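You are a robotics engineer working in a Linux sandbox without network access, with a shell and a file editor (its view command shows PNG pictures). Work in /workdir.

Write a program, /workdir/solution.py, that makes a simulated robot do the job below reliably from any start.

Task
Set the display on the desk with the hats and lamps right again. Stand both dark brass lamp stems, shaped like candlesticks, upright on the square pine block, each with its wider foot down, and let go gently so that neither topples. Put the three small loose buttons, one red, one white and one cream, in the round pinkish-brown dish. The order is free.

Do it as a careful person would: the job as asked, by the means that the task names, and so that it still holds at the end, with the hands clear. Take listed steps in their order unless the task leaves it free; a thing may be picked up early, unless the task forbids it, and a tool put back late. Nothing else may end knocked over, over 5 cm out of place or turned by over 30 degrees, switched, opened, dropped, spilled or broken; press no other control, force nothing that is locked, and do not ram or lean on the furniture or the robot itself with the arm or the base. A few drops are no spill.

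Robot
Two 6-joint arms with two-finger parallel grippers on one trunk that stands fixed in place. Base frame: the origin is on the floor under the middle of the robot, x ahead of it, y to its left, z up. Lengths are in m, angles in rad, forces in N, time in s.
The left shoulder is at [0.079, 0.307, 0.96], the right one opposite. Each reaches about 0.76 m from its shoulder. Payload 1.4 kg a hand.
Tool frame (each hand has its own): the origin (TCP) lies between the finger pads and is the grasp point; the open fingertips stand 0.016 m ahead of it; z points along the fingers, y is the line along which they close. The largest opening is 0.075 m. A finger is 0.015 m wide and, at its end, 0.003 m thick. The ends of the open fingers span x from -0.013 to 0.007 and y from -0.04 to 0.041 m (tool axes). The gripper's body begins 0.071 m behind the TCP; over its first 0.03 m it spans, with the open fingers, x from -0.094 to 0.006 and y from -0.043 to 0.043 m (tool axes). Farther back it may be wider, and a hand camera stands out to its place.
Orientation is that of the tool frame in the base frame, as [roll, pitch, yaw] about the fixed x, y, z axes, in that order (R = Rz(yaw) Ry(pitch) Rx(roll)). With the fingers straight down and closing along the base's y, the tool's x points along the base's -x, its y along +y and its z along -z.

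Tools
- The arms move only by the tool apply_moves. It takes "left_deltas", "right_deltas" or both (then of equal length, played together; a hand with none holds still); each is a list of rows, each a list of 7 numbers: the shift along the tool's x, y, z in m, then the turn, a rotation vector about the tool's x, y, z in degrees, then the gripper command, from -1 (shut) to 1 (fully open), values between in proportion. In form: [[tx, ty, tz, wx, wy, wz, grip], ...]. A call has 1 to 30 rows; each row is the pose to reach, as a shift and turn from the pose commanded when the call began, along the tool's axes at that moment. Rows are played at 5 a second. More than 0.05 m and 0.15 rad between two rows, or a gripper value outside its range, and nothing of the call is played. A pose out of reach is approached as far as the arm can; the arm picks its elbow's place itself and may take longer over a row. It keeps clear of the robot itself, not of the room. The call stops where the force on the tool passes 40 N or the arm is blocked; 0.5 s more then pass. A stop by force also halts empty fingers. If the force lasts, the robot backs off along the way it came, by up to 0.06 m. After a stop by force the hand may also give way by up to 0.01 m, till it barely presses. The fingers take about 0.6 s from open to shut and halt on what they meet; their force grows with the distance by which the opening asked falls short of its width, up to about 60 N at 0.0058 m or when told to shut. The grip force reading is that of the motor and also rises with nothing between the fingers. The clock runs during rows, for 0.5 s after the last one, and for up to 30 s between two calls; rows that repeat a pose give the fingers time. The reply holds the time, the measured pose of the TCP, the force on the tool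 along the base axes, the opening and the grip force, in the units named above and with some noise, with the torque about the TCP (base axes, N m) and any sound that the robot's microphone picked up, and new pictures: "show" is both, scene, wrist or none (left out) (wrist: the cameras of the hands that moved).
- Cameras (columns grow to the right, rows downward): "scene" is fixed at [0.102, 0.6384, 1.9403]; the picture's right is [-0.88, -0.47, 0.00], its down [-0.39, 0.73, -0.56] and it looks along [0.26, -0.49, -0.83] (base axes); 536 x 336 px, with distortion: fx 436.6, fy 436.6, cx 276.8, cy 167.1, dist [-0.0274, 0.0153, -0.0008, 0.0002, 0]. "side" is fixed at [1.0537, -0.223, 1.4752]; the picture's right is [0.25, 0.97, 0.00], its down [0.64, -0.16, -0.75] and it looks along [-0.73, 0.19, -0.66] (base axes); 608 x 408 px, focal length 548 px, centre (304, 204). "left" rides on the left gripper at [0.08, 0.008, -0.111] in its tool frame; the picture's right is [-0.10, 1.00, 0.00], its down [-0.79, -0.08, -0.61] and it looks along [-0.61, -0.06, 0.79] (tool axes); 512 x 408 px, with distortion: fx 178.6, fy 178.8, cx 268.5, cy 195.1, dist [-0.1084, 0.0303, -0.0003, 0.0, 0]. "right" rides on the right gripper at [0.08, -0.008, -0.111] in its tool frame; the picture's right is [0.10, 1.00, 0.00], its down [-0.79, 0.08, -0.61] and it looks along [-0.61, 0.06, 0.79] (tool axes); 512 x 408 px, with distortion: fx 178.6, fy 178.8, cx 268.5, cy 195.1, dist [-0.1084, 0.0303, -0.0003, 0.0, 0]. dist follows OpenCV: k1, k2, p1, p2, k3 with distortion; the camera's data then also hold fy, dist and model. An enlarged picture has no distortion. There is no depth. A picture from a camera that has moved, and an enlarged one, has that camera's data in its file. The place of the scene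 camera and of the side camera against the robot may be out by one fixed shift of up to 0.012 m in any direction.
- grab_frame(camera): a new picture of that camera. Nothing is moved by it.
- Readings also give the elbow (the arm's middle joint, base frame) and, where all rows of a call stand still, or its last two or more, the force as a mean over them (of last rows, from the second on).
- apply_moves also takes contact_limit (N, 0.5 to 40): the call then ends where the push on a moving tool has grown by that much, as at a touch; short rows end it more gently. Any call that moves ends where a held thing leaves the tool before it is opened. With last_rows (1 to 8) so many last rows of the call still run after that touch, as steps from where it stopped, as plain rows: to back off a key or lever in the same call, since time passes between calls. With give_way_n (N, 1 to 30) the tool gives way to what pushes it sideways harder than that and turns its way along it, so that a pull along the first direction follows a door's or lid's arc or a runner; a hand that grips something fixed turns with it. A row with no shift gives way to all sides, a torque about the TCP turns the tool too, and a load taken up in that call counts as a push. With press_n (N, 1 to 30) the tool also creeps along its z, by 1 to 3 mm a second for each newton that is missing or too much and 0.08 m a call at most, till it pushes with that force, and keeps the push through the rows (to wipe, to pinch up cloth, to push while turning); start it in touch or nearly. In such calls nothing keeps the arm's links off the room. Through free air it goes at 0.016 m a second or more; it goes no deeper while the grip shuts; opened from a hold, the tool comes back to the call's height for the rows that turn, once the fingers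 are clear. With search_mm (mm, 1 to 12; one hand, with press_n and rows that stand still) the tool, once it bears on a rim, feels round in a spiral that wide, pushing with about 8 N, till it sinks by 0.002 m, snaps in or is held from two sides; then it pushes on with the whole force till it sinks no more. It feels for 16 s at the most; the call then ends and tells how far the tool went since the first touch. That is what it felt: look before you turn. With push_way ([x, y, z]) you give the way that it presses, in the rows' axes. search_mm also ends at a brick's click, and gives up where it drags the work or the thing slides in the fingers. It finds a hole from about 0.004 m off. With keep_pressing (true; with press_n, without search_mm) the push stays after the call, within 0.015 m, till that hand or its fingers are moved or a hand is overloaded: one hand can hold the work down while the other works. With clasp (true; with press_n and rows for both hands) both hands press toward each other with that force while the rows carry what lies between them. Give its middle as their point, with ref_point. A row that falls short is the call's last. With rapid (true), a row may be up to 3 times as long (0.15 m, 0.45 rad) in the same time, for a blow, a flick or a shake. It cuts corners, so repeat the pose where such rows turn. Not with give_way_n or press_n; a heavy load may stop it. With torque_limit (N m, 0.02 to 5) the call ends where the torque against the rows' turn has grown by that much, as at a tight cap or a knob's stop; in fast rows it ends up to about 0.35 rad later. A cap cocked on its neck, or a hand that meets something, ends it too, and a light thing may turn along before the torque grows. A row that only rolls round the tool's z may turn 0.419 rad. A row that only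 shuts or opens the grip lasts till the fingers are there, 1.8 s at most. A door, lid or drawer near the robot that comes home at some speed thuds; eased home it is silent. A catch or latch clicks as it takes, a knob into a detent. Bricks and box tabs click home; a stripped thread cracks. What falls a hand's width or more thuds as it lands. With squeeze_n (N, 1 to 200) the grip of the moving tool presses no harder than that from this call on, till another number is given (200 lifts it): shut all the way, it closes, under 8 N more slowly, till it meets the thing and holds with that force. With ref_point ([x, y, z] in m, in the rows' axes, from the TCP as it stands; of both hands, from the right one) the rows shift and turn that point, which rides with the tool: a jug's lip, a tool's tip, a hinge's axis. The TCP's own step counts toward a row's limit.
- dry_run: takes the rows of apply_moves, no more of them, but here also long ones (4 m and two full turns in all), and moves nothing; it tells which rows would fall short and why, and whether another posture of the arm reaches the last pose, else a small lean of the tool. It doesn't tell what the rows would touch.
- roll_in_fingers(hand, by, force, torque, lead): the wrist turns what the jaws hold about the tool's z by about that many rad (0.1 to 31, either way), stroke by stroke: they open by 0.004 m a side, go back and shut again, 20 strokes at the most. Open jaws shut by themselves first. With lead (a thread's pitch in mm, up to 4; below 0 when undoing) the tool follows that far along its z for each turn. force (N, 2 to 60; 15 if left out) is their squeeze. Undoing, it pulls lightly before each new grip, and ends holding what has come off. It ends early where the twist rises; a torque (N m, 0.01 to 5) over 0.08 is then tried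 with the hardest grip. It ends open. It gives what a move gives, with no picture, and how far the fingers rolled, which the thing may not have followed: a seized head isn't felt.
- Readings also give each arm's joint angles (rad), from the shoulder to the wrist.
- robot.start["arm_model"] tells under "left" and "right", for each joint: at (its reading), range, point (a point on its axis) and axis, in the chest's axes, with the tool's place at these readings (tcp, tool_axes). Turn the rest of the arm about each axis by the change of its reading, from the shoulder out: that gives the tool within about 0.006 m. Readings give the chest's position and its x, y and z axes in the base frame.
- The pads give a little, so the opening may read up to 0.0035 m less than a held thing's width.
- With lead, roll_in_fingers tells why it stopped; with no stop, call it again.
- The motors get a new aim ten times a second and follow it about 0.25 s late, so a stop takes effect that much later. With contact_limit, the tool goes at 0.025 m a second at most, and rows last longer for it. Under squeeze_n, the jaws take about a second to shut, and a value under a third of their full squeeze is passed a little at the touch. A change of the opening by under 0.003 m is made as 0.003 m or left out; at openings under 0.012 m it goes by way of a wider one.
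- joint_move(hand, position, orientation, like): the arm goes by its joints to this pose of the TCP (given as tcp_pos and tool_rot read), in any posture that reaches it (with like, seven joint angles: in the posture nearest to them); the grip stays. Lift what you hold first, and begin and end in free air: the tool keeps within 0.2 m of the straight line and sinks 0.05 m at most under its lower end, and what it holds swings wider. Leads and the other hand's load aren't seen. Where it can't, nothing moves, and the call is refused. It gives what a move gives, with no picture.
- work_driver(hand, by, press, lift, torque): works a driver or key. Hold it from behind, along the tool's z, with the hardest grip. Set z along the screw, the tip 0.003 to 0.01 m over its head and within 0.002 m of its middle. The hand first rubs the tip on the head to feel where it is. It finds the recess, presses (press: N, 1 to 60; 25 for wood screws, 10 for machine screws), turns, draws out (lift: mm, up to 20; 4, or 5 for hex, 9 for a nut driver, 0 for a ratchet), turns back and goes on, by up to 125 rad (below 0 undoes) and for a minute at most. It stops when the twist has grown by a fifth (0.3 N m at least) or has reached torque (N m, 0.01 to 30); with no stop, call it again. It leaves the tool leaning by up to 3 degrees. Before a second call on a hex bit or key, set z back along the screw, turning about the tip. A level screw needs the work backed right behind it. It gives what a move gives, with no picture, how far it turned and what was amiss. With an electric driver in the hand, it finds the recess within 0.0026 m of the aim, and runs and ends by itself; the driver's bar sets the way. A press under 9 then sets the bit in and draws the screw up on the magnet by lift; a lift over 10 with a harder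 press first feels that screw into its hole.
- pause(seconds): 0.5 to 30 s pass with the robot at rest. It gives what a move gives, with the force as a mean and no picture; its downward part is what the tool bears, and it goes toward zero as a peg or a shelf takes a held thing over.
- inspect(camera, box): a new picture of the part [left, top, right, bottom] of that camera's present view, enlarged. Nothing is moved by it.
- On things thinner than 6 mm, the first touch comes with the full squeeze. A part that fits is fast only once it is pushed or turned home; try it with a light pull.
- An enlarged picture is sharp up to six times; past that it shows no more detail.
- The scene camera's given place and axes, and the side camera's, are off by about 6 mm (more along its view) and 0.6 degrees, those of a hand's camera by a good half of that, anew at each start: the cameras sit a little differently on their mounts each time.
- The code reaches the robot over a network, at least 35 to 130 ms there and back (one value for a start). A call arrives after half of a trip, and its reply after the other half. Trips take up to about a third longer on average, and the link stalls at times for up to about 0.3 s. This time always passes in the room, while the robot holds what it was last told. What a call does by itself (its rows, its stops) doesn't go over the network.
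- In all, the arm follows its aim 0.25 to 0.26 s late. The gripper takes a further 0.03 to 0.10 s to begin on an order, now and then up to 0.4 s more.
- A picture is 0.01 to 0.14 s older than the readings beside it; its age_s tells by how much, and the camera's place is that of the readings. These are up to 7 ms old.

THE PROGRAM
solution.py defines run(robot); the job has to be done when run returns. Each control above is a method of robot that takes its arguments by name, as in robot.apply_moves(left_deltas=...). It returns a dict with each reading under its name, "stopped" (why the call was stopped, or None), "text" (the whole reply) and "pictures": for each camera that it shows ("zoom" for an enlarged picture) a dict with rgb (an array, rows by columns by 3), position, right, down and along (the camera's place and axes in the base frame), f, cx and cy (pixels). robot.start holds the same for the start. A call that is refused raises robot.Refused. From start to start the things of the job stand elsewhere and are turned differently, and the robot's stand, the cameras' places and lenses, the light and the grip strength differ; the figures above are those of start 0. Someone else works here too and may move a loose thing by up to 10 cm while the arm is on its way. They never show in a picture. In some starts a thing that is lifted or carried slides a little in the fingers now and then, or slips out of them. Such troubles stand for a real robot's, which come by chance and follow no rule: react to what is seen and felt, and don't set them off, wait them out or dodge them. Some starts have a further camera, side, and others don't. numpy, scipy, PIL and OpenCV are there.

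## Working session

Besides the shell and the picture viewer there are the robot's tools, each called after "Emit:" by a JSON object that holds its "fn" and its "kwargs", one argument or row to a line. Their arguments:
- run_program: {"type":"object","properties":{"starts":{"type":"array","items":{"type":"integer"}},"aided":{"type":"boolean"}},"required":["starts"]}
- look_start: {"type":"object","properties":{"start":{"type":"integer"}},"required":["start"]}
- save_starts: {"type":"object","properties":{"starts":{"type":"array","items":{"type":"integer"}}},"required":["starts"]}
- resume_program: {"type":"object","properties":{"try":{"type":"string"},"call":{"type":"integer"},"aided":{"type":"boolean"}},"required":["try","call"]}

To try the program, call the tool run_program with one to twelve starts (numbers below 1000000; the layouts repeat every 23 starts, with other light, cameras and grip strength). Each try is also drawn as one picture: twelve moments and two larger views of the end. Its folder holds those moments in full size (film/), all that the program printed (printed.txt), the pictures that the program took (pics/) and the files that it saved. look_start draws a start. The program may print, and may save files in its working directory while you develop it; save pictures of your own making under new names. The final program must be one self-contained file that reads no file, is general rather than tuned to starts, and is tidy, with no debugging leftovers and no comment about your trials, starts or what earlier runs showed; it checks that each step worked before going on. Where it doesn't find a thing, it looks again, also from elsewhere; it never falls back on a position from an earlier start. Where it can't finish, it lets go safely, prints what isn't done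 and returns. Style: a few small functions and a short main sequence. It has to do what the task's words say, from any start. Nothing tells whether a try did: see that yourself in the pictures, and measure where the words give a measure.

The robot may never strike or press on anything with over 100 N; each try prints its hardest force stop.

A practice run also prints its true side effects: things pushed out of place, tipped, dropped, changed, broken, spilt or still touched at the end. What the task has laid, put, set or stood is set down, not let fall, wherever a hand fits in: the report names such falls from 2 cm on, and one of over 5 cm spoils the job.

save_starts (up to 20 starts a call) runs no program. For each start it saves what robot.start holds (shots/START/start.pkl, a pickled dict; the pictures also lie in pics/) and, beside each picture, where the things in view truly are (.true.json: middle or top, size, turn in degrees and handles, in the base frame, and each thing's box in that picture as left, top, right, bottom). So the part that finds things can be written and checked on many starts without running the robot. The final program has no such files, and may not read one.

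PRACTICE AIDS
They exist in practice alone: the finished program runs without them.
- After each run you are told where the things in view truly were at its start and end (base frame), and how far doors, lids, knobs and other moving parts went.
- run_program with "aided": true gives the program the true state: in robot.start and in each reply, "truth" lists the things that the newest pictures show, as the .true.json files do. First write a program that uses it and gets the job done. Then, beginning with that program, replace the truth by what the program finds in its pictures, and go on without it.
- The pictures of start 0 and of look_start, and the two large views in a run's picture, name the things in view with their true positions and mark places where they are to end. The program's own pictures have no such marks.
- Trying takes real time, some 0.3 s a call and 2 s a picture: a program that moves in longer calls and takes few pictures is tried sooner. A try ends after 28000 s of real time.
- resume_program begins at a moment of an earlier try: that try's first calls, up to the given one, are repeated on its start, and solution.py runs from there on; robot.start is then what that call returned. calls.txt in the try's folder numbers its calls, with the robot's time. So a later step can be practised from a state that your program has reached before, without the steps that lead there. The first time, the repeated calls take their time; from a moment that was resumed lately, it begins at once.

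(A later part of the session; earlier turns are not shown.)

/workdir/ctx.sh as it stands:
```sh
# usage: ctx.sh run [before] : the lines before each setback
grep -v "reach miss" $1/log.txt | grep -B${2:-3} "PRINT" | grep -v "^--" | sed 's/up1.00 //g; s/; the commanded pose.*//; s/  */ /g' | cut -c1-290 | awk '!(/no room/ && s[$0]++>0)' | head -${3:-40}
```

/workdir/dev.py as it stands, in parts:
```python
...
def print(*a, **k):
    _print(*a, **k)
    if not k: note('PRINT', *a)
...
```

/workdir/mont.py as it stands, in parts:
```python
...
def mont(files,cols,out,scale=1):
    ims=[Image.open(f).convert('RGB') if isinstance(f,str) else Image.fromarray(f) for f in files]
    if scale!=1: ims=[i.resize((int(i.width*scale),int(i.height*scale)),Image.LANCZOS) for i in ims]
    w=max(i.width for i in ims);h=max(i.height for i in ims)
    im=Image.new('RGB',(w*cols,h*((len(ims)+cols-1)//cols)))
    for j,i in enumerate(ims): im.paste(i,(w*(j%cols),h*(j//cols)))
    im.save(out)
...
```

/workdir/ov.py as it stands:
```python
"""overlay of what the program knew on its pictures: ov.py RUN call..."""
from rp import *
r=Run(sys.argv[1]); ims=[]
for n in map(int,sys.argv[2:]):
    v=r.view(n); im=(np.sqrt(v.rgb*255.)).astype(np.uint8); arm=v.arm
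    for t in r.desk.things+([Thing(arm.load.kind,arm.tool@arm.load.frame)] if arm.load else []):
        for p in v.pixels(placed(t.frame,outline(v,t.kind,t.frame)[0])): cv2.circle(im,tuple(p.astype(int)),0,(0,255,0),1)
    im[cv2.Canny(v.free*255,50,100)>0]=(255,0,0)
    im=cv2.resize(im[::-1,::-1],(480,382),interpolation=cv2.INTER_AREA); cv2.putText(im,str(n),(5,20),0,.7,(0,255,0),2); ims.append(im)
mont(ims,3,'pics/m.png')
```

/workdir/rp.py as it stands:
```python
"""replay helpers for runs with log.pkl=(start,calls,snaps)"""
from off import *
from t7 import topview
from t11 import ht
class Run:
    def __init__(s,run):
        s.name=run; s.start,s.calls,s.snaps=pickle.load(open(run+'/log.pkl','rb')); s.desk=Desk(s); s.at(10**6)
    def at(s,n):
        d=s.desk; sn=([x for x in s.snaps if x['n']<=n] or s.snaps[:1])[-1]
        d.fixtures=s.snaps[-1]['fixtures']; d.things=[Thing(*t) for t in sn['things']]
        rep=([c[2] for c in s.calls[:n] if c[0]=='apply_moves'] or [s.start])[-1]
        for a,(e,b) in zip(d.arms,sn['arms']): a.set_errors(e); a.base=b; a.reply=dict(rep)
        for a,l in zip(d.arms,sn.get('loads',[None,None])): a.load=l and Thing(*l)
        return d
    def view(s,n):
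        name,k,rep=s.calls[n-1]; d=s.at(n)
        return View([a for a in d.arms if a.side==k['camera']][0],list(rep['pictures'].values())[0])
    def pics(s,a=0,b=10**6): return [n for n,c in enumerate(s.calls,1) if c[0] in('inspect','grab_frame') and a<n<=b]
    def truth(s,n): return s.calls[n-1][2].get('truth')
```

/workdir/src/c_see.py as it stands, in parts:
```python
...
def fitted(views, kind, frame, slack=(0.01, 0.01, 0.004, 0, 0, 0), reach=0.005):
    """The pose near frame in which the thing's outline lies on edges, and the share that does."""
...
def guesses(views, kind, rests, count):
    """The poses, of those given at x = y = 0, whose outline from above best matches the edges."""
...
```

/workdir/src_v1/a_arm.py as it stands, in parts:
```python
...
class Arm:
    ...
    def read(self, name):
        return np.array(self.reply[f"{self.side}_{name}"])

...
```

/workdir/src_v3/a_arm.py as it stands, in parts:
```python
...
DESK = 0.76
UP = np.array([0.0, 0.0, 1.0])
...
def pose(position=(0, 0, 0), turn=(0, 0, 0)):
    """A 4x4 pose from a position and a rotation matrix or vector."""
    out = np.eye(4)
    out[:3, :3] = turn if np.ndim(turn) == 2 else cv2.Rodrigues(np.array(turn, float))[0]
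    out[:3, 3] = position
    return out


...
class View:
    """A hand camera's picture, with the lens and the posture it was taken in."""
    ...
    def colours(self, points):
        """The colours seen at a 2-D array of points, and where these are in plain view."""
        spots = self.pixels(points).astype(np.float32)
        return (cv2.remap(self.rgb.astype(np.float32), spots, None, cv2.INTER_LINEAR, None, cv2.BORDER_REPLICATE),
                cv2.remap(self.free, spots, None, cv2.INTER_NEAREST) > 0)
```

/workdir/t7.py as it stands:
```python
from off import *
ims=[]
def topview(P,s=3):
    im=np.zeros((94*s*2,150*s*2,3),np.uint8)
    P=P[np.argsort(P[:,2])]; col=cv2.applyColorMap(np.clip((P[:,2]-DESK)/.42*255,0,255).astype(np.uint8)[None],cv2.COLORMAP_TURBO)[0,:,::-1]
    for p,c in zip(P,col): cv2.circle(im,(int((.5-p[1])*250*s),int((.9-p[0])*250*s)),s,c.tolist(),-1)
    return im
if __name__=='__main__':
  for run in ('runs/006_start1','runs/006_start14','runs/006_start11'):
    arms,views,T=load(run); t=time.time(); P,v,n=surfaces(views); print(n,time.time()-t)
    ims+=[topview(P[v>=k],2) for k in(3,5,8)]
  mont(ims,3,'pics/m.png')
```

Emit:
{"fn": "run_program", "kwargs": {
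  "starts": [106,111,109,110,108,107,103,102,100,101]
}}

```text
start 106: the program ran to its end; ended at 689 s after 263 calls; force stops 0; side effects: none; picture: runs/015_start106/film.png
truly, at the start (base frame, m): tarnished brass stem middle [0.654, 0.172, 0.832], turned 6.0 degrees; pine lamp plinth middle [0.527, 0.138, 0.777], turned -135.0 degrees; tarnished brass stem middle [0.513, -0.124, 0.832], turned 59.0 degrees; red button middle [0.61, -0.11, 0.762], turned -114.0 degrees; pin dish middle [0.561, 0.009, 0.772], turned -135.0 degrees; white button middle [0.557, -0.151, 0.762], turned 40.0 degrees; cream button middle [0.6, -0.229, 0.762], turned -100.0 degrees; needle book middle [0.438, 0.014, 0.767], turned -125.0 degrees; sketch pad middle [0.417, -0.502, 0.959], turned -127.0 degrees; black felt cloche middle [0.75, -0.156, 0.835], turned -135.0 degrees
truly, at the end (base frame, m): tarnished brass stem middle [0.566, 0.138, 0.867], turned 31.0 degrees; pine lamp plinth middle [0.527, 0.138, 0.777], turned -135.0 degrees; tarnished brass stem middle [0.494, 0.141, 0.867], turned 133.0 degrees; red button middle [0.571, 0.007, 0.766], turned -84.0 degrees; pin dish middle [0.561, 0.009, 0.772], turned -135.0 degrees; white button middle [0.554, 0.019, 0.769], turned 126.0 degrees; cream button middle [0.556, -0.002, 0.77], turned -142.0 degrees; needle book middle [0.438, 0.014, 0.767], turned -125.0 degrees; sketch pad middle [0.417, -0.502, 0.959], turned -127.0 degrees; black felt cloche middle [0.75, -0.156, 0.835], turned -135.0 degrees
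truly, parts that move: desk drawer three slides from 0 (shut) to 287 (open) mm: 0 at the start, 0 to 0 on the way, 0 at the end
Looking again: the button is not seen where it was
Looking again: the button is not seen where it was

start 111: the program ran to its end; ended at 707 s after 286 calls; force stops 0; side effects: none; picture: runs/015_start111/film.png
truly, at the start (base frame, m): tarnished brass stem middle [0.679, 0.211, 0.832], turned -154.0 degrees; pine lamp plinth middle [0.527, 0.067, 0.777], turned -135.0 degrees; tarnished brass stem middle [0.489, -0.132, 0.832], turned -131.0 degrees; red button middle [0.642, -0.095, 0.762], turned 65.0 degrees; pin dish middle [0.561, -0.062, 0.772], turned -135.0 degrees; white button middle [0.545, -0.163, 0.762], turned -34.0 degrees; cream button middle [0.568, -0.262, 0.762], turned 33.0 degrees; needle book middle [0.438, -0.057, 0.767], turned -125.0 degrees; sketch pad middle [0.417, -0.573, 0.959], turned -127.0 degrees
truly, at the end (base frame, m): tarnished brass stem middle [0.491, 0.069, 0.867], turned -172.0 degrees; pine lamp plinth middle [0.527, 0.067, 0.777], turned -135.0 degrees; tarnished brass stem middle [0.563, 0.07, 0.867], turned -118.0 degrees; red button middle [0.574, -0.061, 0.766], turned 84.0 degrees; pin dish middle [0.561, -0.062, 0.772], turned -135.0 degrees; white button middle [0.554, -0.047, 0.766], turned -107.0 degrees; cream button middle [0.555, -0.071, 0.766], turned -40.0 degrees; needle book middle [0.438, -0.057, 0.767], turned -125.0 degrees; sketch pad middle [0.417, -0.573, 0.959], turned -127.0 degrees
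truly, parts that move: desk drawer three slides from 0 (shut) to 287 (open) mm: 0 at the start, 0 to 0 on the way, 0 at the end; desk drawer two slides from 0 (shut) to 287 (open) mm: 0 at the start, 0 to 0 on the way, 0 at the end
Looking again: the button is not seen where it was
Looking again: the button is not seen where it was

start 109: the program ran to its end; ended at 376 s after 178 calls; force stops 0; side effects: none; picture: runs/015_start109/film.png
truly, at the start (base frame, m): tarnished brass stem middle [0.519, 0.106, 0.832], turned -175.0 degrees; pine lamp plinth middle [0.456, -0.004, 0.777], turned -135.0 degrees; tarnished brass stem middle [0.417, -0.236, 0.832], turned -65.0 degrees; red button middle [0.489, -0.24, 0.762], turned -65.0 degrees; pin dish middle [0.49, -0.132, 0.772], turned -135.0 degrees; white button middle [0.596, -0.193, 0.762], turned 7.0 degrees; cream button middle [0.54, -0.343, 0.762], turned 10.0 degrees; needle book middle [0.368, -0.127, 0.767], turned -125.0 degrees; sketch pad middle [0.346, -0.643, 0.959], turned -127.0 degrees; black felt cloche middle [0.679, -0.297, 0.835], turned -135.0 degrees; candle bulb middle [0.653, -0.074, 1.107], turned -135.0 degrees; tapered stone lamp middle [0.653, -0.074, 0.912], turned -135.0 degrees
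truly, at the end (base frame, m): tarnished brass stem middle [0.495, -0.005, 0.867], turned 172.0 degrees; pine lamp plinth middle [0.456, -0.004, 0.777], turned -135.0 degrees; tarnished brass stem middle [0.423, 0.004, 0.867], turned -50.0 degrees; red button middle [0.504, -0.13, 0.766], turned -51.0 degrees; pin dish middle [0.489, -0.132, 0.772], turned -135.0 degrees; white button middle [0.481, -0.122, 0.766], turned 58.0 degrees; cream button middle [0.486, -0.142, 0.769], turned -70.0 degrees; needle book middle [0.368, -0.127, 0.767], turned -125.0 degrees; candle bulb middle [0.653, -0.074, 1.107], turned -135.0 degrees; tapered stone lamp middle [0.653, -0.074, 0.912], turned -135.0 degrees; black felt cloche middle [0.679, -0.297, 0.835], turned -135.0 degrees; desk drawer three middle [0.657, 0.003, 0.67], slid to 0.0 (shut 0.0, open 0.287)
truly, parts that move: desk drawer three slides from 0 (shut) to 287 (open) mm: 0 at the start, 0 to 0 on the way, 0 at the end

start 110: the program ran to its end; ended at 396 s after 185 calls; force stops 0; side effects: none; picture: runs/015_start110/film.png
truly, at the start (base frame, m): tarnished brass stem middle [0.609, 0.095, 0.832], turned -164.0 degrees; pine lamp plinth middle [0.456, -0.004, 0.777], turned -135.0 degrees; tarnished brass stem middle [0.46, -0.243, 0.832], turned -108.0 degrees; red button middle [0.516, -0.216, 0.762], turned -145.0 degrees; pin dish middle [0.49, -0.132, 0.772], turned -135.0 degrees; white button middle [0.503, -0.285, 0.762], turned -137.0 degrees; cream button middle [0.511, -0.354, 0.762], turned 18.0 degrees; needle book middle [0.368, -0.127, 0.767], turned -125.0 degrees; sketch pad middle [0.346, -0.643, 0.959], turned -127.0 degrees; black felt cloche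 middle [0.679, -0.297, 0.835], turned -135.0 degrees; candle bulb middle [0.653, -0.074, 1.107], turned -135.0 degrees; tapered stone lamp middle [0.653, -0.074, 0.912], turned -135.0 degrees
truly, at the end (base frame, m): tarnished brass stem middle [0.496, -0.003, 0.867], turned -177.0 degrees; pine lamp plinth middle [0.456, -0.004, 0.777], turned -135.0 degrees; tarnished brass stem middle [0.415, 0.001, 0.867], turned -80.0 degrees; red button middle [0.502, -0.133, 0.766], turned -48.0 degrees; pin dish middle [0.488, -0.133, 0.772], turned -135.0 degrees; white button middle [0.484, -0.118, 0.766], turned -75.0 degrees; cream button middle [0.485, -0.146, 0.769], turned -109.0 degrees; needle book middle [0.368, -0.127, 0.767], turned -125.0 degrees; sketch pad middle [0.346, -0.643, 0.959], turned -127.0 degrees; black felt cloche middle [0.679, -0.297, 0.835], turned -135.0 degrees; candle bulb middle [0.653, -0.074, 1.107], turned -135.0 degrees; tapered stone lamp middle [0.653, -0.074, 0.912], turned -135.0 degrees
truly, parts that move: desk drawer three slides from 0 (shut) to 287 (open) mm: 0 at the start, 0 to 0 on the way, 0 at the end

start 108: the program ran to its end; ended at 465 s after 212 calls; force stops 0; side effects: none; picture: runs/015_start108/film.png
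truly, at the start (base frame, m): tarnished brass stem middle [0.629, 0.098, 0.832], turned -145.0 degrees; pine lamp plinth middle [0.456, -0.003, 0.777], turned -135.0 degrees; tarnished brass stem middle [0.429, -0.204, 0.832], turned -35.0 degrees; red button middle [0.513, -0.281, 0.762], turned 63.0 degrees; pin dish middle [0.49, -0.132, 0.772], turned -135.0 degrees; white button middle [0.514, -0.347, 0.762], turned 169.0 degrees; cream button middle [0.46, -0.265, 0.762], turned -35.0 degrees; needle book middle [0.368, -0.127, 0.767], turned -125.0 degrees; candle bulb middle [0.653, -0.073, 1.107], turned -135.0 degrees; black felt cloche middle [0.679, -0.297, 0.835], turned -135.0 degrees; tapered stone lamp middle [0.653, -0.073, 0.912], turned -135.0 degrees; sketch pad middle [0.347, -0.643, 0.959], turned -127.0 degrees
truly, at the end (base frame, m): tarnished brass stem middle [0.496, -0.007, 0.867], turned -160.0 degrees; pine lamp plinth middle [0.456, -0.003, 0.777], turned -135.0 degrees; tarnished brass stem middle [0.421, 0.001, 0.867], turned -22.0 degrees; red button middle [0.504, -0.131, 0.766], turned 98.0 degrees; pin dish middle [0.489, -0.132, 0.772], turned -134.0 degrees; white button middle [0.486, -0.143, 0.766], turned 59.0 degrees; cream button middle [0.483, -0.12, 0.766], turned -16.0 degrees; needle book middle [0.368, -0.127, 0.767], turned -125.0 degrees; candle bulb middle [0.653, -0.073, 1.107], turned -135.0 degrees; black felt cloche middle [0.679, -0.297, 0.835], turned -135.0 degrees; tapered stone lamp middle [0.653, -0.073, 0.912], turned -135.0 degrees; sketch pad middle [0.347, -0.643, 0.959], turned -127.0 degrees
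truly, parts that move: desk drawer three slides from 0 (shut) to 287 (open) mm: 0 at the start, 0 to 0 on the way, 0 at the end
Looking again: there is no room to take the button

start 107: the program ran to its end; ended at 414 s after 190 calls; force stops 0; side effects: none; picture: runs/015_start107/film.png
truly, at the start (base frame, m): tarnished brass stem middle [0.554, 0.006, 0.832], turned -171.0 degrees; pine lamp plinth middle [0.456, -0.074, 0.777], turned -135.0 degrees; tarnished brass stem middle [0.55, -0.283, 0.832], turned -34.0 degrees; red button middle [0.514, -0.425, 0.762], turned -171.0 degrees; pin dish middle [0.49, -0.203, 0.772], turned -135.0 degrees; white button middle [0.529, -0.336, 0.762], turned -61.0 degrees; cream button middle [0.468, -0.304, 0.762], turned -164.0 degrees; needle book middle [0.368, -0.198, 0.767], turned -125.0 degrees; sketch pad middle [0.347, -0.714, 0.959], turned -127.0 degrees; black felt cloche middle [0.679, -0.368, 0.835], turned -135.0 degrees; candle bulb middle [0.653, -0.144, 1.107], turned -135.0 degrees; tapered stone lamp middle [0.653, -0.144, 0.912], turned -135.0 degrees
truly, at the end (base frame, m): tarnished brass stem middle [0.493, -0.076, 0.867], turned -176.0 degrees; pine lamp plinth middle [0.456, -0.074, 0.777], turned -135.0 degrees; tarnished brass stem middle [0.413, -0.076, 0.867], turned -14.0 degrees; red button middle [0.487, -0.215, 0.769], turned 116.0 degrees; pin dish middle [0.49, -0.203, 0.772], turned -135.0 degrees; white button middle [0.487, -0.194, 0.769], turned -17.0 degrees; cream button middle [0.503, -0.204, 0.766], turned -138.0 degrees; needle book middle [0.368, -0.198, 0.767], turned -125.0 degrees; sketch pad middle [0.347, -0.714, 0.959],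 turned -127.0 degrees; black felt cloche middle [0.679, -0.368, 0.835], turned -135.0 degrees; candle bulb middle [0.653, -0.144, 1.107], turned -135.0 degrees; tapered stone lamp middle [0.653, -0.144, 0.912], turned -135.0 degrees
truly, parts that move: desk drawer three slides from 0 (shut) to 287 (open) mm: 0 at the start, 0 to 0 on the way, 0 at the end

start 103: the program ran to its end; ended at 607 s after 287 calls; force stops 0; side effects: none; picture: runs/015_start103/film.png
truly, at the start (base frame, m): tarnished brass stem middle [0.67, -0.013, 0.832], turned -47.0 degrees; pine lamp plinth middle [0.456, -0.074, 0.777], turned -135.0 degrees; tarnished brass stem middle [0.426, -0.325, 0.832], turned 145.0 degrees; red button middle [0.564, -0.276, 0.762], turned 49.0 degrees; pin dish middle [0.49, -0.203, 0.772], turned -135.0 degrees; white button middle [0.523, -0.425, 0.762], turned 103.0 degrees; cream button middle [0.541, -0.317, 0.762], turned -63.0 degrees; needle book middle [0.368, -0.198, 0.767], turned -125.0 degrees; candle bulb middle [0.653, -0.144, 1.107], turned -135.0 degrees; black felt cloche middle [0.679, -0.368, 0.835], turned -135.0 degrees; tapered stone lamp middle [0.653, -0.144, 0.912], turned -135.0 degrees; sketch pad middle [0.346, -0.714, 0.959], turned -127.0 degrees
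truly, at the end (base frame, m): tarnished brass stem middle [0.499, -0.075, 0.867], turned -31.0 degrees; pine lamp plinth middle [0.456, -0.074, 0.777], turned -135.0 degrees; tarnished brass stem middle [0.416, -0.074, 0.867], turned 171.0 degrees; red button middle [0.501, -0.202, 0.766], turned 32.0 degrees; pin dish middle [0.49, -0.203, 0.772], turned -135.0 degrees; white button middle [0.485, -0.219, 0.766], turned -22.0 degrees; cream button middle [0.484, -0.189, 0.766], turned -89.0 degrees; needle book middle [0.368, -0.198, 0.767], turned -125.0 degrees; candle bulb middle [0.653, -0.144, 1.107], turned -135.0 degrees; tapered stone lamp middle [0.653, -0.144, 0.912], turned -135.0 degrees; black felt cloche middle [0.679, -0.368, 0.835], turned -135.0 degrees; sketch pad middle [0.346, -0.714, 0.959], turned -127.0 degrees
truly, parts that move: desk drawer three slides from 0 (shut) to 287 (open) mm: 0 at the start, 0 to 0 on the way, 0 at the end
Looking again: stopped in row 6 (right hand): the held thing left the tool; the commanded pose is now the measured one
Looking again: the button is not seen where it was

start 102: the program ran to its end; ended at 541 s after 233 calls; force stops 0; side effects: none; picture: runs/015_start102/film.png
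truly, at the start (base frame, m): tarnished brass stem middle [0.624, 0.197, 0.832], turned -69.0 degrees; pine lamp plinth middle [0.456, 0.067, 0.777], turned -135.0 degrees; tarnished brass stem middle [0.506, -0.18, 0.832], turned 53.0 degrees; red button middle [0.483, -0.255, 0.762], turned -46.0 degrees; pin dish middle [0.49, -0.062, 0.772], turned -135.0 degrees; white button middle [0.579, -0.125, 0.762], turned 117.0 degrees; cream button middle [0.54, -0.304, 0.762], turned -77.0 degrees; needle book middle [0.368, -0.057, 0.767], turned -125.0 degrees; sketch pad middle [0.346, -0.573, 0.959], turned -127.0 degrees; black felt cloche middle [0.679, -0.226, 0.835], turned -135.0 degrees; candle bulb middle [0.653, -0.003, 1.107], turned -135.0 degrees; tapered stone lamp middle [0.653, -0.003, 0.912], turned -135.0 degrees
truly, at the end (base frame, m): tarnished brass stem middle [0.495, 0.065, 0.867], turned -61.0 degrees; pine lamp plinth middle [0.456, 0.067, 0.777], turned -135.0 degrees; tarnished brass stem middle [0.414, 0.068, 0.867], turned 96.0 degrees; red button middle [0.483, -0.051, 0.766], turned -116.0 degrees; pin dish middle [0.49, -0.062, 0.772], turned -135.0 degrees; white button middle [0.499, -0.065, 0.766], turned 109.0 degrees; cream button middle [0.483, -0.073, 0.769], turned -36.0 degrees; needle book middle [0.368, -0.057, 0.767], turned -125.0 degrees; sketch pad middle [0.346, -0.573, 0.959], turned -127.0 degrees; black felt cloche middle [0.679, -0.226, 0.835], turned -135.0 degrees; candle bulb middle [0.653, -0.003, 1.107], turned -135.0 degrees; tapered stone lamp middle [0.653, -0.003, 0.912], turned -135.0 degrees
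truly, parts that move: desk drawer three slides from 0 (shut) to 287 (open) mm: 0 at the start, 0 to 0 on the way, 0 at the end
Looking again: stopped in row 6 (left hand): the held thing left the tool; the commanded pose is now the measured one

start 100: the program ran to its end; ended at 390 s after 194 calls; force stops 0; side effects: none; picture: runs/015_start100/film.png
truly, at the start (base frame, m): tarnished brass stem middle [0.528, 0.077, 0.832], turned -69.0 degrees; pine lamp plinth middle [0.421, 0.032, 0.777], turned -135.0 degrees; tarnished brass stem middle [0.403, -0.184, 0.832], turned 102.0 degrees; red button middle [0.495, -0.209, 0.762], turned 36.0 degrees; pin dish middle [0.455, -0.097, 0.772], turned -135.0 degrees; white button middle [0.548, -0.348, 0.762], turned 95.0 degrees; cream button middle [0.441, -0.231, 0.762], turned 22.0 degrees; needle book middle [0.332, -0.092, 0.767], turned -125.0 degrees; black felt cloche middle [0.644, -0.262, 0.835], turned -135.0 degrees; sketch pad middle [0.311, -0.608, 0.959], turned -127.0 degrees; candle bulb middle [0.618, -0.038, 1.107], turned -135.0 degrees; tapered stone lamp middle [0.618, -0.038, 0.912], turned -135.0 degrees; bare shade frame middle [0.705, 0.238, 1.061], turned -135.0 degrees; yellow cloth roll middle [0.668, -0.477, 1.125], turned -135.0 degrees
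truly, at the end (base frame, m): tarnished brass stem middle [0.46, 0.031, 0.867], turned -69.0 degrees; pine lamp plinth middle [0.421, 0.032, 0.777], turned -135.0 degrees; tarnished brass stem middle [0.385, 0.035, 0.867], turned 107.0 degrees; red button middle [0.467, -0.098, 0.766], turned 68.0 degrees; pin dish middle [0.455, -0.097, 0.772], turned -135.0 degrees; white button middle [0.453, -0.108, 0.769], turned -171.0 degrees; cream button middle [0.447, -0.088, 0.766], turned 55.0 degrees; needle book middle [0.332, -0.092, 0.767], turned -125.0 degrees; sketch pad middle [0.311, -0.608, 0.959], turned -127.0 degrees; black felt cloche middle [0.644, -0.262, 0.835], turned -135.0 degrees; candle bulb middle [0.618, -0.038, 1.107], turned -135.0 degrees; tapered stone lamp middle [0.618, -0.038, 0.912], turned -135.0 degrees; bare shade frame middle [0.705, 0.238, 1.061], turned -135.0 degrees; yellow cloth roll middle [0.668, -0.477, 1.125], turned -135.0 degrees
truly, parts that move: desk drawer three slides from 0 (shut) to 287 (open) mm: 0 at the start, 0 to 0 on the way, 0 at the end

start 101: the program ran to its end; ended at 552 s after 244 calls; force stops 0; side effects: none; picture: runs/015_start101/film.png
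truly, at the start (base frame, m): tarnished brass stem middle [0.629, 0.161, 0.832], turned -103.0 degrees; pine lamp plinth middle [0.491, 0.032, 0.777], turned -135.0 degrees; tarnished brass stem middle [0.463, -0.176, 0.832], turned -108.0 degrees; red button middle [0.548, -0.224, 0.762], turned 39.0 degrees; pin dish middle [0.525, -0.097, 0.772], turned -135.0 degrees; white button middle [0.6, -0.129, 0.762], turned 154.0 degrees; cream button middle [0.576, -0.176, 0.762], turned -152.0 degrees; needle book middle [0.403, -0.092, 0.767], turned -125.0 degrees; sketch pad middle [0.382, -0.608, 0.959], turned -127.0 degrees; candle bulb middle [0.689, -0.038, 1.107], turned -135.0 degrees; black felt cloche middle [0.714, -0.262, 0.835], turned -135.0 degrees; tapered stone lamp middle [0.689, -0.038, 0.912], turned -135.0 degrees
truly, at the end (base frame, m): tarnished brass stem middle [0.458, 0.029, 0.867], turned -26.0 degrees; pine lamp plinth middle [0.491, 0.032, 0.777], turned -135.0 degrees; tarnished brass stem middle [0.529, 0.035, 0.867], turned -89.0 degrees; red button middle [0.519, -0.104, 0.77], turned 106.0 degrees; pin dish middle [0.525, -0.097, 0.772], turned -135.0 degrees; white button middle [0.538, -0.096, 0.766], turned 149.0 degrees; cream button middle [0.517, -0.086, 0.766], turned -131.0 degrees; needle book middle [0.403, -0.092, 0.767], turned -125.0 degrees; candle bulb middle [0.689, -0.038, 1.107], turned -135.0 degrees; tapered stone lamp middle [0.689, -0.038, 0.912], turned -135.0 degrees; black felt cloche middle [0.714, -0.262, 0.835], turned -135.0 degrees
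truly, parts that move: desk drawer three slides from 0 (shut) to 287 (open) mm: 0 at the start, 0 to 0 on the way, 0 at the end; desk drawer two slides from 0 (shut) to 287 (open) mm: 0 at the start, 0 to 0 on the way, 0 at the end
Looking again: stopped in row 8 (left hand): the held thing left the tool; the commanded pose is now the measured one
Looking again: the stem is not seen where it was
```

```bash
cd /workdir && cp -r src src_v4; for s in 106 111 103 102 101; do echo "== $s"; sh ctx.sh runs/015_start$s 4 12 | cut -c1-170; done; grep -h take_stock runs/015_start108/log.txt | sed 's/up1.00 //g; s/  */ /g' | cut -c1-300
```

```text
== 106
130 321s straddle/reach r 2 [ 548. -139.6 785.8] h135 t-10.1 l0.2 w37.4 g0 [-6 -2 1] 
131 323s straddle/touch_down r 4 [ 549.5 -138.9 778.5] h135 t-10.2 l-0.0 w37.4 g0 [0 0 2] 
132 324s straddle/touch_down r 4 [ 549. -139.4 776. ] h135 t-10.2 l-0.1 w31.6 g0 [-2 -1 4] 
 best_fit sight button shift [-4.1 6.8 0. ] m0.62 (0s)
PRINT Looking again: the button is not seen where it was
 best_fit sight dish shift [ 0.2 -0.1 -1.2] m0.89 (0s)
185 487s release/grip r 8 [536.4 29.3 786.1] h60 t36.8 l0.2 w29.6 g0 [0 0 0] 
186 490s release/withdraw r 15 [508.5 -11.2 883.7] h60 t35.3 l0.9 w29.6 g0 [ 1 1 -3] 
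 best_fit sight button shift [ 1.9 -2.6 0. ] m0.71 (0s)
PRINT Looking again: the button is not seen where it was
== 111
107 242s straddle/reach r 2 [ 605.2 -101.2 780.9] h-12 t37.3 l-0.3 w37.4 g0 [-3 -2 1] 
108 243s straddle/touch_down r 4 [ 607.5 -101.1 773.7] h-12 t37.6 l-0.0 w37.4 g0 [2 2 0] 
109 245s straddle/touch_down r 4 [ 607. -101.3 769.8] h-12 t37.4 l-0.1 w31.3 g0 [-7 -3 5] 
 best_fit sight button shift [14.3 -8.5 0. ] m0.54 (0s)
PRINT Looking again: the button is not seen where it was
173 400s straddle/reach r 2 [ 519.3 -172.6 778.8] h-6 t9.8 l-0.4 w37.7 g0 [-4 -2 1] 
174 402s straddle/touch_down r 4 [ 519.6 -172.5 771.9] h-6 t9.7 l-0.4 w37.7 g0 [-7 -1 4] 
175 404s straddle/touch_down r 4 [ 521.5 -171.6 770.9] h-6 t10.1 l-0.1 w31.6 g0 [-4 -2 5] 
 best_fit sight button shift [2.8 8.6 0. ] m0.29 (0s)
PRINT Looking again: the button is not seen where it was
== 103
87 177s take/reach r 2 [ 428.2 -315.9 842.4] h-24 t50.4 l0.6 w68.0 g0 [-2 1 2] 
88 178s take/reach r 2 [ 428.7 -316.7 840.1] h-24 t50.6 l0.4 w68.0 g0 [-1 0 0] 
89 180s take/grip r 3 [ 428.4 -316.5 839.5] h-24 t50.4 l0.3 w34.9 g36 [-2 0 0] 
90 183s take/withdraw r 6 [ 425.3 -317.9 887. ] h-24 t49.6 l-0.5 w26.1 g32 [1 1 0] stopped in row 6 (right hand): the held thing left the tool
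PRINT Looking again: stopped in row 6 (right hand): the held thing left the tool
164 344s straddle/reach r 2 [ 557.7 -264.6 781.5] h39 t20.4 l-0.2 w37.6 g0 [0 0 2] 
165 346s straddle/touch_down r 4 [ 557.9 -264.8 777.7] h39 t20.6 l-0.2 w37.6 g0 [0 0 4] 
166 348s straddle/touch_down r 4 [ 557.1 -263.5 777.4] h39 t20.5 l0.2 w30.6 g0 [-4 1 5] 
 best_fit sight button shift [-3.4 -5.5 0. ] m0.29 (0s)
PRINT Looking again: the button is not seen where it was
== 102
58 120s take/reach l 2 [628.3 190.9 845.7] h-12 t50.5 l0.1 w68.0 g0 [-4 1 0] 
59 121s take/reach l 2 [626.7 188.6 842.4] h-12 t50.0 l-0.3 w68.0 g0 [-5 1 2] 
60 124s take/grip l 3 [627.2 187.9 843.2] h-12 t50.1 l-0.2 w34.9 g36 [-4 2 0] 
61 126s take/withdraw l 6 [626.6 187.2 889.3] h-12 t49.4 l-0.1 w26.0 g38 [2 1 0] stopped in row 6 (left hand): the held thing left the tool
PRINT Looking again: stopped in row 6 (left hand): the held thing left the tool
== 101
58 119s take/withdraw l 6 [616.4 152.5 868. ] h-15 t45.6 l0.2 w34.6 g37 [-1 0 -4] 
 best_fit check_load stem shift [-1.2 -0.7 0. ] m0.83 (0s)
 best_put 0.94 (1s)
60 122s put/travel l 11 [565.3 53.7 926.2] h-23 t52.1 l1.0 w0.0 g0 [0 1 0] stopped in row 8 (left hand): the held thing left the tool
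PRINT Looking again: stopped in row 8 (left hand): the held thing left the tool
 best_take stem left [274.6 231. 874.8] h-18 t50.0 l0.0 rate 0.98 (5s)
110 232s take/grip l 3 [288.2 427.4 995.9] h-1 t2.3 l2.6 w67.6 g0 [-1 0 0] 
111 235s take/travel l 15 [229.5 282.3 990.2] h-13 t38.9 l3.0 w67.6 g0 [1 1 2] 
 best_fit sight stem shift [0.5 1.2 5.8] m0.44 (0s)
PRINT Looking again: the stem is not seen where it was
 take_stock 27v block [443.6 -5.2 760.7] m0.77; dish [ 478.9 -132.8 759.9] m0.67; stem [616.9 96.1 759.4] m0.77; stem [ 415.5 -206.2 759.9] m0.70; button [ 501.2 -347.9 760.2] m0.84; button [ 499.6 -282.3 759.3] m0.71; button [ 644.2 -182.5 757.2] m0.52 (283s)
 take_stock 16v block [444. -4.9 760.3] m0.79; dish [ 479.4 -132.4 760.5] m0.71; stem [409.7 -1.4 794.8] m0.82; stem [485.1 -9.2 794. ] m0.81; button [ 502.2 -348.6 759.3] m0.91; button [ 495.1 -133.2 760. ] m0.75; button [ 448.6 -267.8 759.1] m0.69 (68s)
 take_stock 15v block [443.6 -5.3 760.6] m0.78; dish [ 478. -132.5 760.4] m0.74; stem [484.7 -9. 794.6] m0.78; stem [409.7 -1.4 795.2] m0.78; button [ 475.7 -145.7 763.5] m0.80; button [ 492.3 -131.3 762.8] m0.78; button [ 471.5 -121.6 762.2] m0.75 (26s)
```

View /workdir/runs/015_start101/film.png

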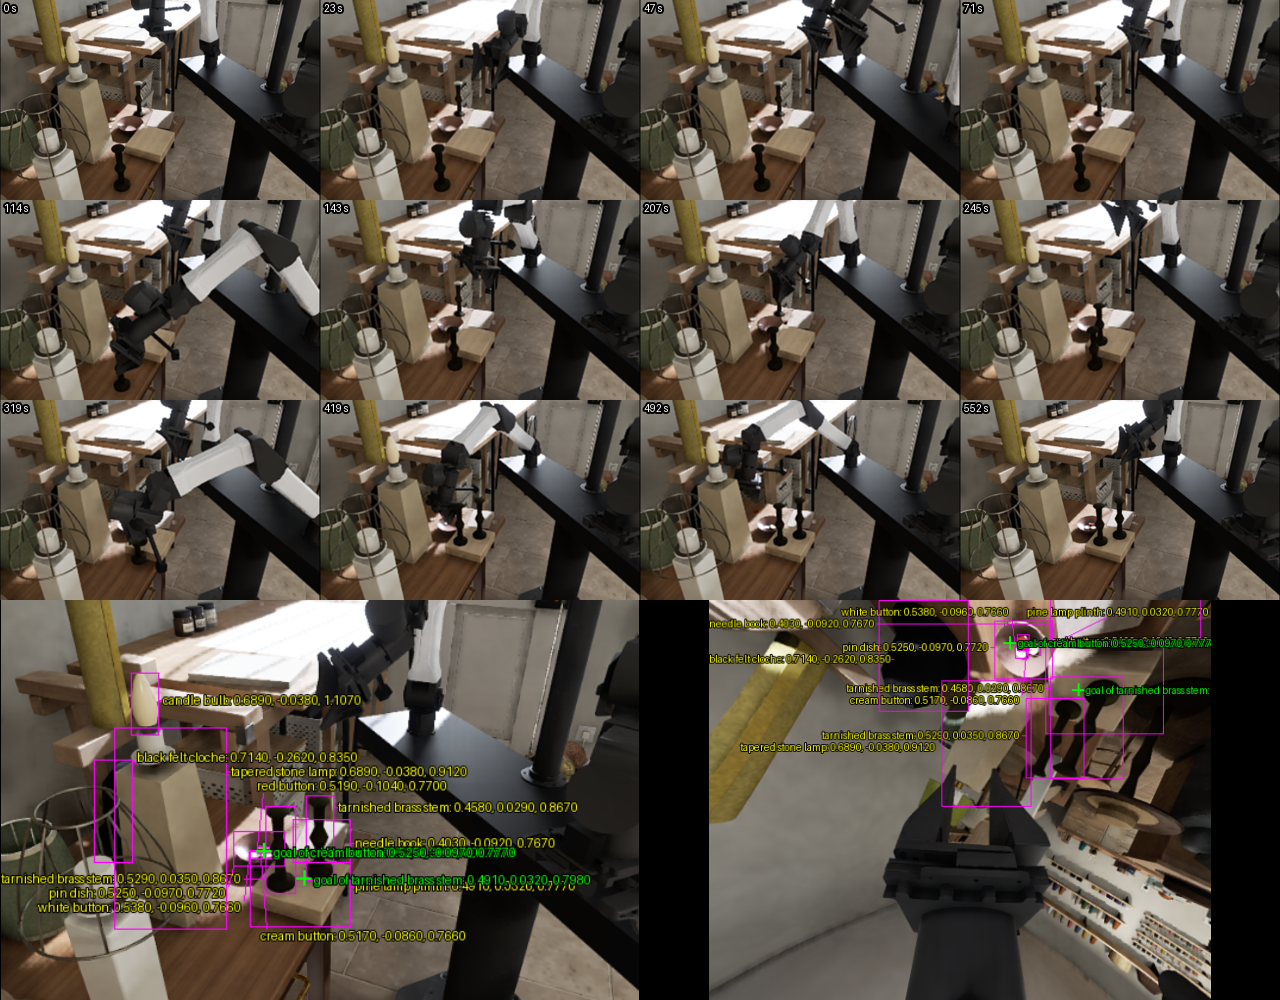

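```bash
cd /workdir && export OMP_NUM_THREADS=1 && python ov.py runs/015_start106 133 187 && cp pics/m.png pics/a.png && python ov.py runs/015_start111 110 176 && cp pics/m.png pics/b.png && python ov.py runs/015_start103 159 167 2>/dev/null || python ov.py runs/015_start103 160 167 2>/dev/null || python ov.py runs/015_start103 161 167; python -c "
import cv2,numpy as np
a=[cv2.imread(f'pics/{n}.png') for n in 'abm']
cv2.imwrite('pics/m.png',np.hstack([np.vstack([x[:382,:480],x[:382,480:960]]) for x in a]))"; grep -h take_stock runs/015_start101/log.txt runs/015_start103/log.txt runs/015_start111/log.txt | sed 's/up1.00 //g; s/  */ /g; s/\.[0-9]\([] ]\)/\1/g' | cut -c1-260
```

```text
 take_stock 27v block [488 20 760] m0.82; dish [ 523 -109. 759] m0.74; stem [631 147. 759] m0.80; stem [ 456 -188 760] m0.71; button [ 569. -188 762] m0.88; button [ 595 -144. 761] m0.82; button [ 541 -238 758] m0.79 (262s)
 take_stock 14v block [488 20 761] m0.88; dish [ 522 -109 760. ] m0.80; stem [ 456 -188 760] m0.81; stem [272 231 794] m0.45; button [ 568 -188 762] m0.96; button [ 541 -239. 758] m0.89; button [ 594 -144 761] m0.89 (34s)
 take_stock 15v block [489 21. 760] m0.83; dish [ 522 -108 760] m0.81; stem [526 22 795] m0.83; stem [568 85 761] m0.73; button [ 570 -189 761] m0.93; button [ 541 -237 758] m0.80; button [ 594 -144 762] m0.79 (25s)
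 take_stock 14v block [488 20 761] m0.85; dish [ 522 -108 760] m0.77; stem [526 22 795] m0.82; stem [455 17 795] m0.80; button [ 514 -119. 767] m0.88; button [512 -98 764] m0.84; button [ 534 -109 763] m0.77 (16s)
 take_stock 28v block [445 -63 761. ] m0.75; dish [ 487 -190 758] m0.67; stem [661. 4 759] m0.82; stem [ 424. -316 760] m0.65; button [ 539 -304 760] m0.88; button [ 524 -412 760] m0.81; button [ 562 -262 757] m0.61 (275s)
 take_stock 16v block [445 -63 761] m0.77; dish [ 486 -189 760] m0.70; stem [488 -64 796] m0.69; stem [ 404 -312 761] m0.67; button [ 539 -304 760] m0.92; button [ 524 -413 759] m0.88; button [ 567 -266 754] m0.71 (29s)
 take_stock 16v block [445 -63 761. ] m0.74; dish [ 486 -190 759] m0.72; stem [487 -63 796] m0.76; stem [405 -64 796. ] m0.75; button [ 538 -304. 761] m0.96; button [ 522 -412 762. ] m0.86; button [ 478 -291 759] m0.75 (37s)
 take_stock 16v block [445 -63 760] m0.76; dish [ 486 -190 760] m0.70; stem [407 -64 795] m0.76; stem [489 -64 795] m0.71; button [ 479. -206 766] m1.02; button [ 478 -178 763] m0.95; button [ 497 -190 763] m0.80 (23s)
 take_stock 27v block [508 58 761] m0.72; dish [540 -68 760] m0.61; stem [667 200 757] m0.76; stem [ 467 -141 758] m0.63; button [ 546 -271 754] m0.84; button [ 522 -172 759] m0.72; button [ 621 -102 762] m0.70 (274s)
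 take_stock 16v block [508 58 761] m0.73; dish [543. -69. 759.] m0.71; stem [474 61 796] m0.72; stem [548 60 794] m0.67; button [ 542 -268 761. ] m0.80; button [ 523 -172 759] m0.69; button [ 621 -103 761] m0.68 (76s)
 take_stock 16v block [507 58 762. ] m0.76; dish [542 -69 759] m0.72; stem [547 59 795] m0.78; stem [474 60 796] m0.74; button [ 541 -270 761] m0.94; button [ 572 -251 760] m0.83; button [555 -68 764] m0.75 (27s)
 take_stock 16v block [507 58 762] m0.70; dish [542 -69 759] m0.67; stem [474 60 796] m0.70; stem [547 60 795] m0.68; button [534 -79 765] m0.84; button [555 -69 762] m0.70; button [535 -57 762] m0.66 (28s)
```

View /workdir/pics/m.png

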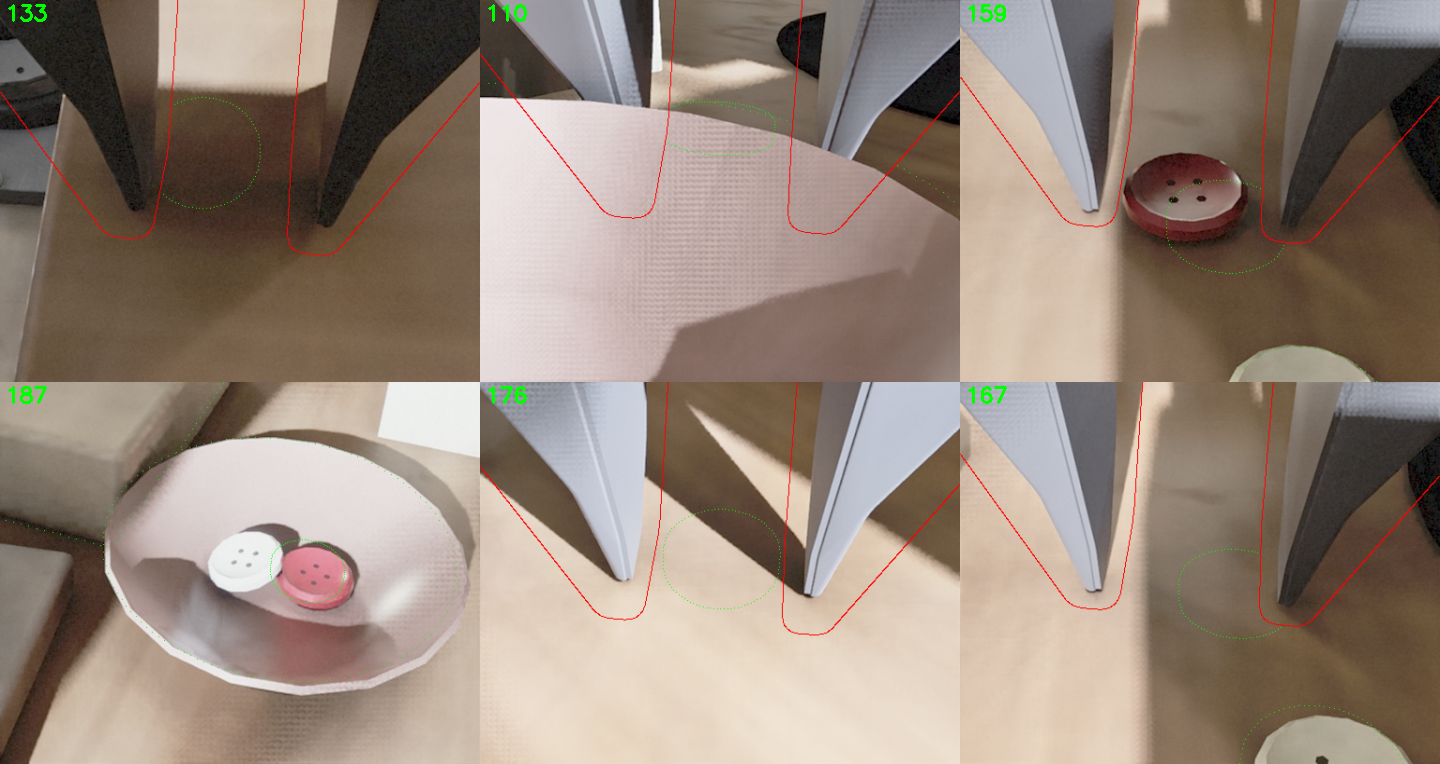

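```bash
cd /workdir && export OMP_NUM_THREADS=1 && cat >> rp.py <<'E'
def stocks(r):
    """(call number, views) of each stock-taking, with the desk as before it"""
    L=open(r.name+'/log.txt').read().split('\n'); kinds=[l.split()[0] for l in L if l.split()[:1] in (['take_stock'],['best_take'],['best_put'])]
    return [r.snaps[i]['n'] for i,k in enumerate(kinds) if k=='take_stock']
def stock_views(r,n):
    P=r.pics(0,n); first=max(a for a,b in zip(P,P[1:]) if r.calls[a-1][0]==r.calls[b-1][0]=='grab_frame' and (r.calls[a-1][1]['camera'],r.calls[b-1][1]['camera'])==('right','left') and any(r.calls[c-1][1]['camera']=='right' for c in P if c>b))
    views=[]
    for k in r.pics(first-1,n):
        d=r.at(n); rep=([c[2] for c in r.calls[:k] if c[0]=='apply_moves'] or [r.start])[-1]
        for x in d.arms: x.reply=dict(rep)
        views.append(View(d.arms[r.calls[k-1][1]['camera']=='left'],list(r.calls[k-1][2]['pictures'].values())[0]))
    return views
E
cat > t63.py <<'E'
from rp import *
r=Run('runs/015_start101'); n=stocks(r)[1]; views=stock_views(r,n); print(len(views))
for rise in (0,.015,.035):
    G=guesses(views,'stem',[pose((DESK+rise)*UP)],30); print(rise,[(i,np.round(g[:2,3]*1000),round(fitted(views,'stem',g,(.01,.01,.01,0,0,0))[1],2)) for i,g in enumerate(G) if np.linalg.norm(g[:2,3]-[.568,.085])<.03])
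print(fitted(views,'stem',pose([.568,.085,.761]),(.01,.01,.01,0,0,0))[1])
ims=[]
for z in (.006,.14):
  x,y=np.meshgrid(np.arange(0.62,0.52,-0.001),np.arange(0.135,0.035,-0.001),indexing='ij'); G=np.stack([x,y,0*x+DESK+z],-1)
  for v in views:
    c,s=v.colours(G); ims.append((np.sqrt(255*c)*(0.4+0.6*s[...,None])).astype(np.uint8))
mont(ims,14,'pics/m.png')
E
python t63.py
```

```text
14
0 [(7, array([568.,  88.]), np.float64(0.67))]
0.015 [(8, array([550.,  94.]), np.float64(0.48))]
0.035 []
0.6612961421008284
```

View /workdir/pics/m.png

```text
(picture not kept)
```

```bash
cd /workdir; for s in 015_start102 015_start103 015_start101; do grep -v "reach miss" runs/$s/log.txt | grep -A9 "PRINT.*held thing" | sed 's/up1.00 //g; s/; the commanded pose.*//; s/  */ /g' | grep -v -E "take_stock|best_take|take/" | cut -c1-170; done
```

```text
PRINT Looking again: stopped in row 6 (left hand): the held thing left the tool
 best_fit check_load stem shift [-0.1 -0.1 1. ] m0.39 (0s)
63 127s put_back/reach l 4 [636.3 187.8 889.4] h-12 t53.4 l-0.1 w26.0 g32 [-1 1 6] 
64 128s put_back/reach l 4 [647.2 185.4 890.2] h-12 t57.0 l-0.1 w26.0 g32 [-1 0 8] 
65 134s put_back/touch_down l 25 [648.3 185.2 889.8] h-12 t56.7 l-0.1 w26.0 g32 [-5 0 6] 
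66 136s release/grip l 8 [624.2 191.4 847.7] h-12 t48.5 l0.0 w68.5 g0 [-1 0 1] 
67 140s release/withdraw l 14 [564.5 204.3 934.1] h-12 t46.8 l0.0 w68.5 g0 [ 1 -1 -2] 
PRINT Looking again: stopped in row 6 (right hand): the held thing left the tool
 best_fit check_load stem shift [ 0.5 -0.6 -12.2] m0.44 (0s)
92 184s put_back/reach r 4 [ 447.2 -323.2 888.3] h-25 t56.2 l1.1 w25.9 g32 [-1 1 8] 
93 186s put_back/reach r 4 [ 455.5 -325.6 887.9] h-26 t59.2 l1.6 w26.1 g32 [ 0 0 13] 
94 191s put_back/touch_down r 25 [ 455.7 -325.1 887.3] h-25 t57.4 l1.2 w25.9 g32 [ 2 -2 7] 
95 195s release/grip r 8 [ 418.2 -314.9 844.5] h-23 t45.8 l-0.8 w68.0 g0 [-1 0 0] 
96 198s release/withdraw r 14 [ 363.8 -290.6 942.8] h-23 t44.9 l-0.9 w68.0 g0 [ 1 -2 -2] 
PRINT Looking again: stopped in row 8 (left hand): the held thing left the tool
61 124s release/grip l 8 [565.3 53.7 925.1] h-23 t52.0 l1.0 w67.6 g0 [0 1 1] 
62 128s release/withdraw l 14 [ 507.1 78.3 1014.9] h-24 t51.3 l1.0 w67.6 g0 [-4 2 -4] 
 best_fit sight stem shift [-3.4 -0.9 -0.1] m0.85 (1s)
```

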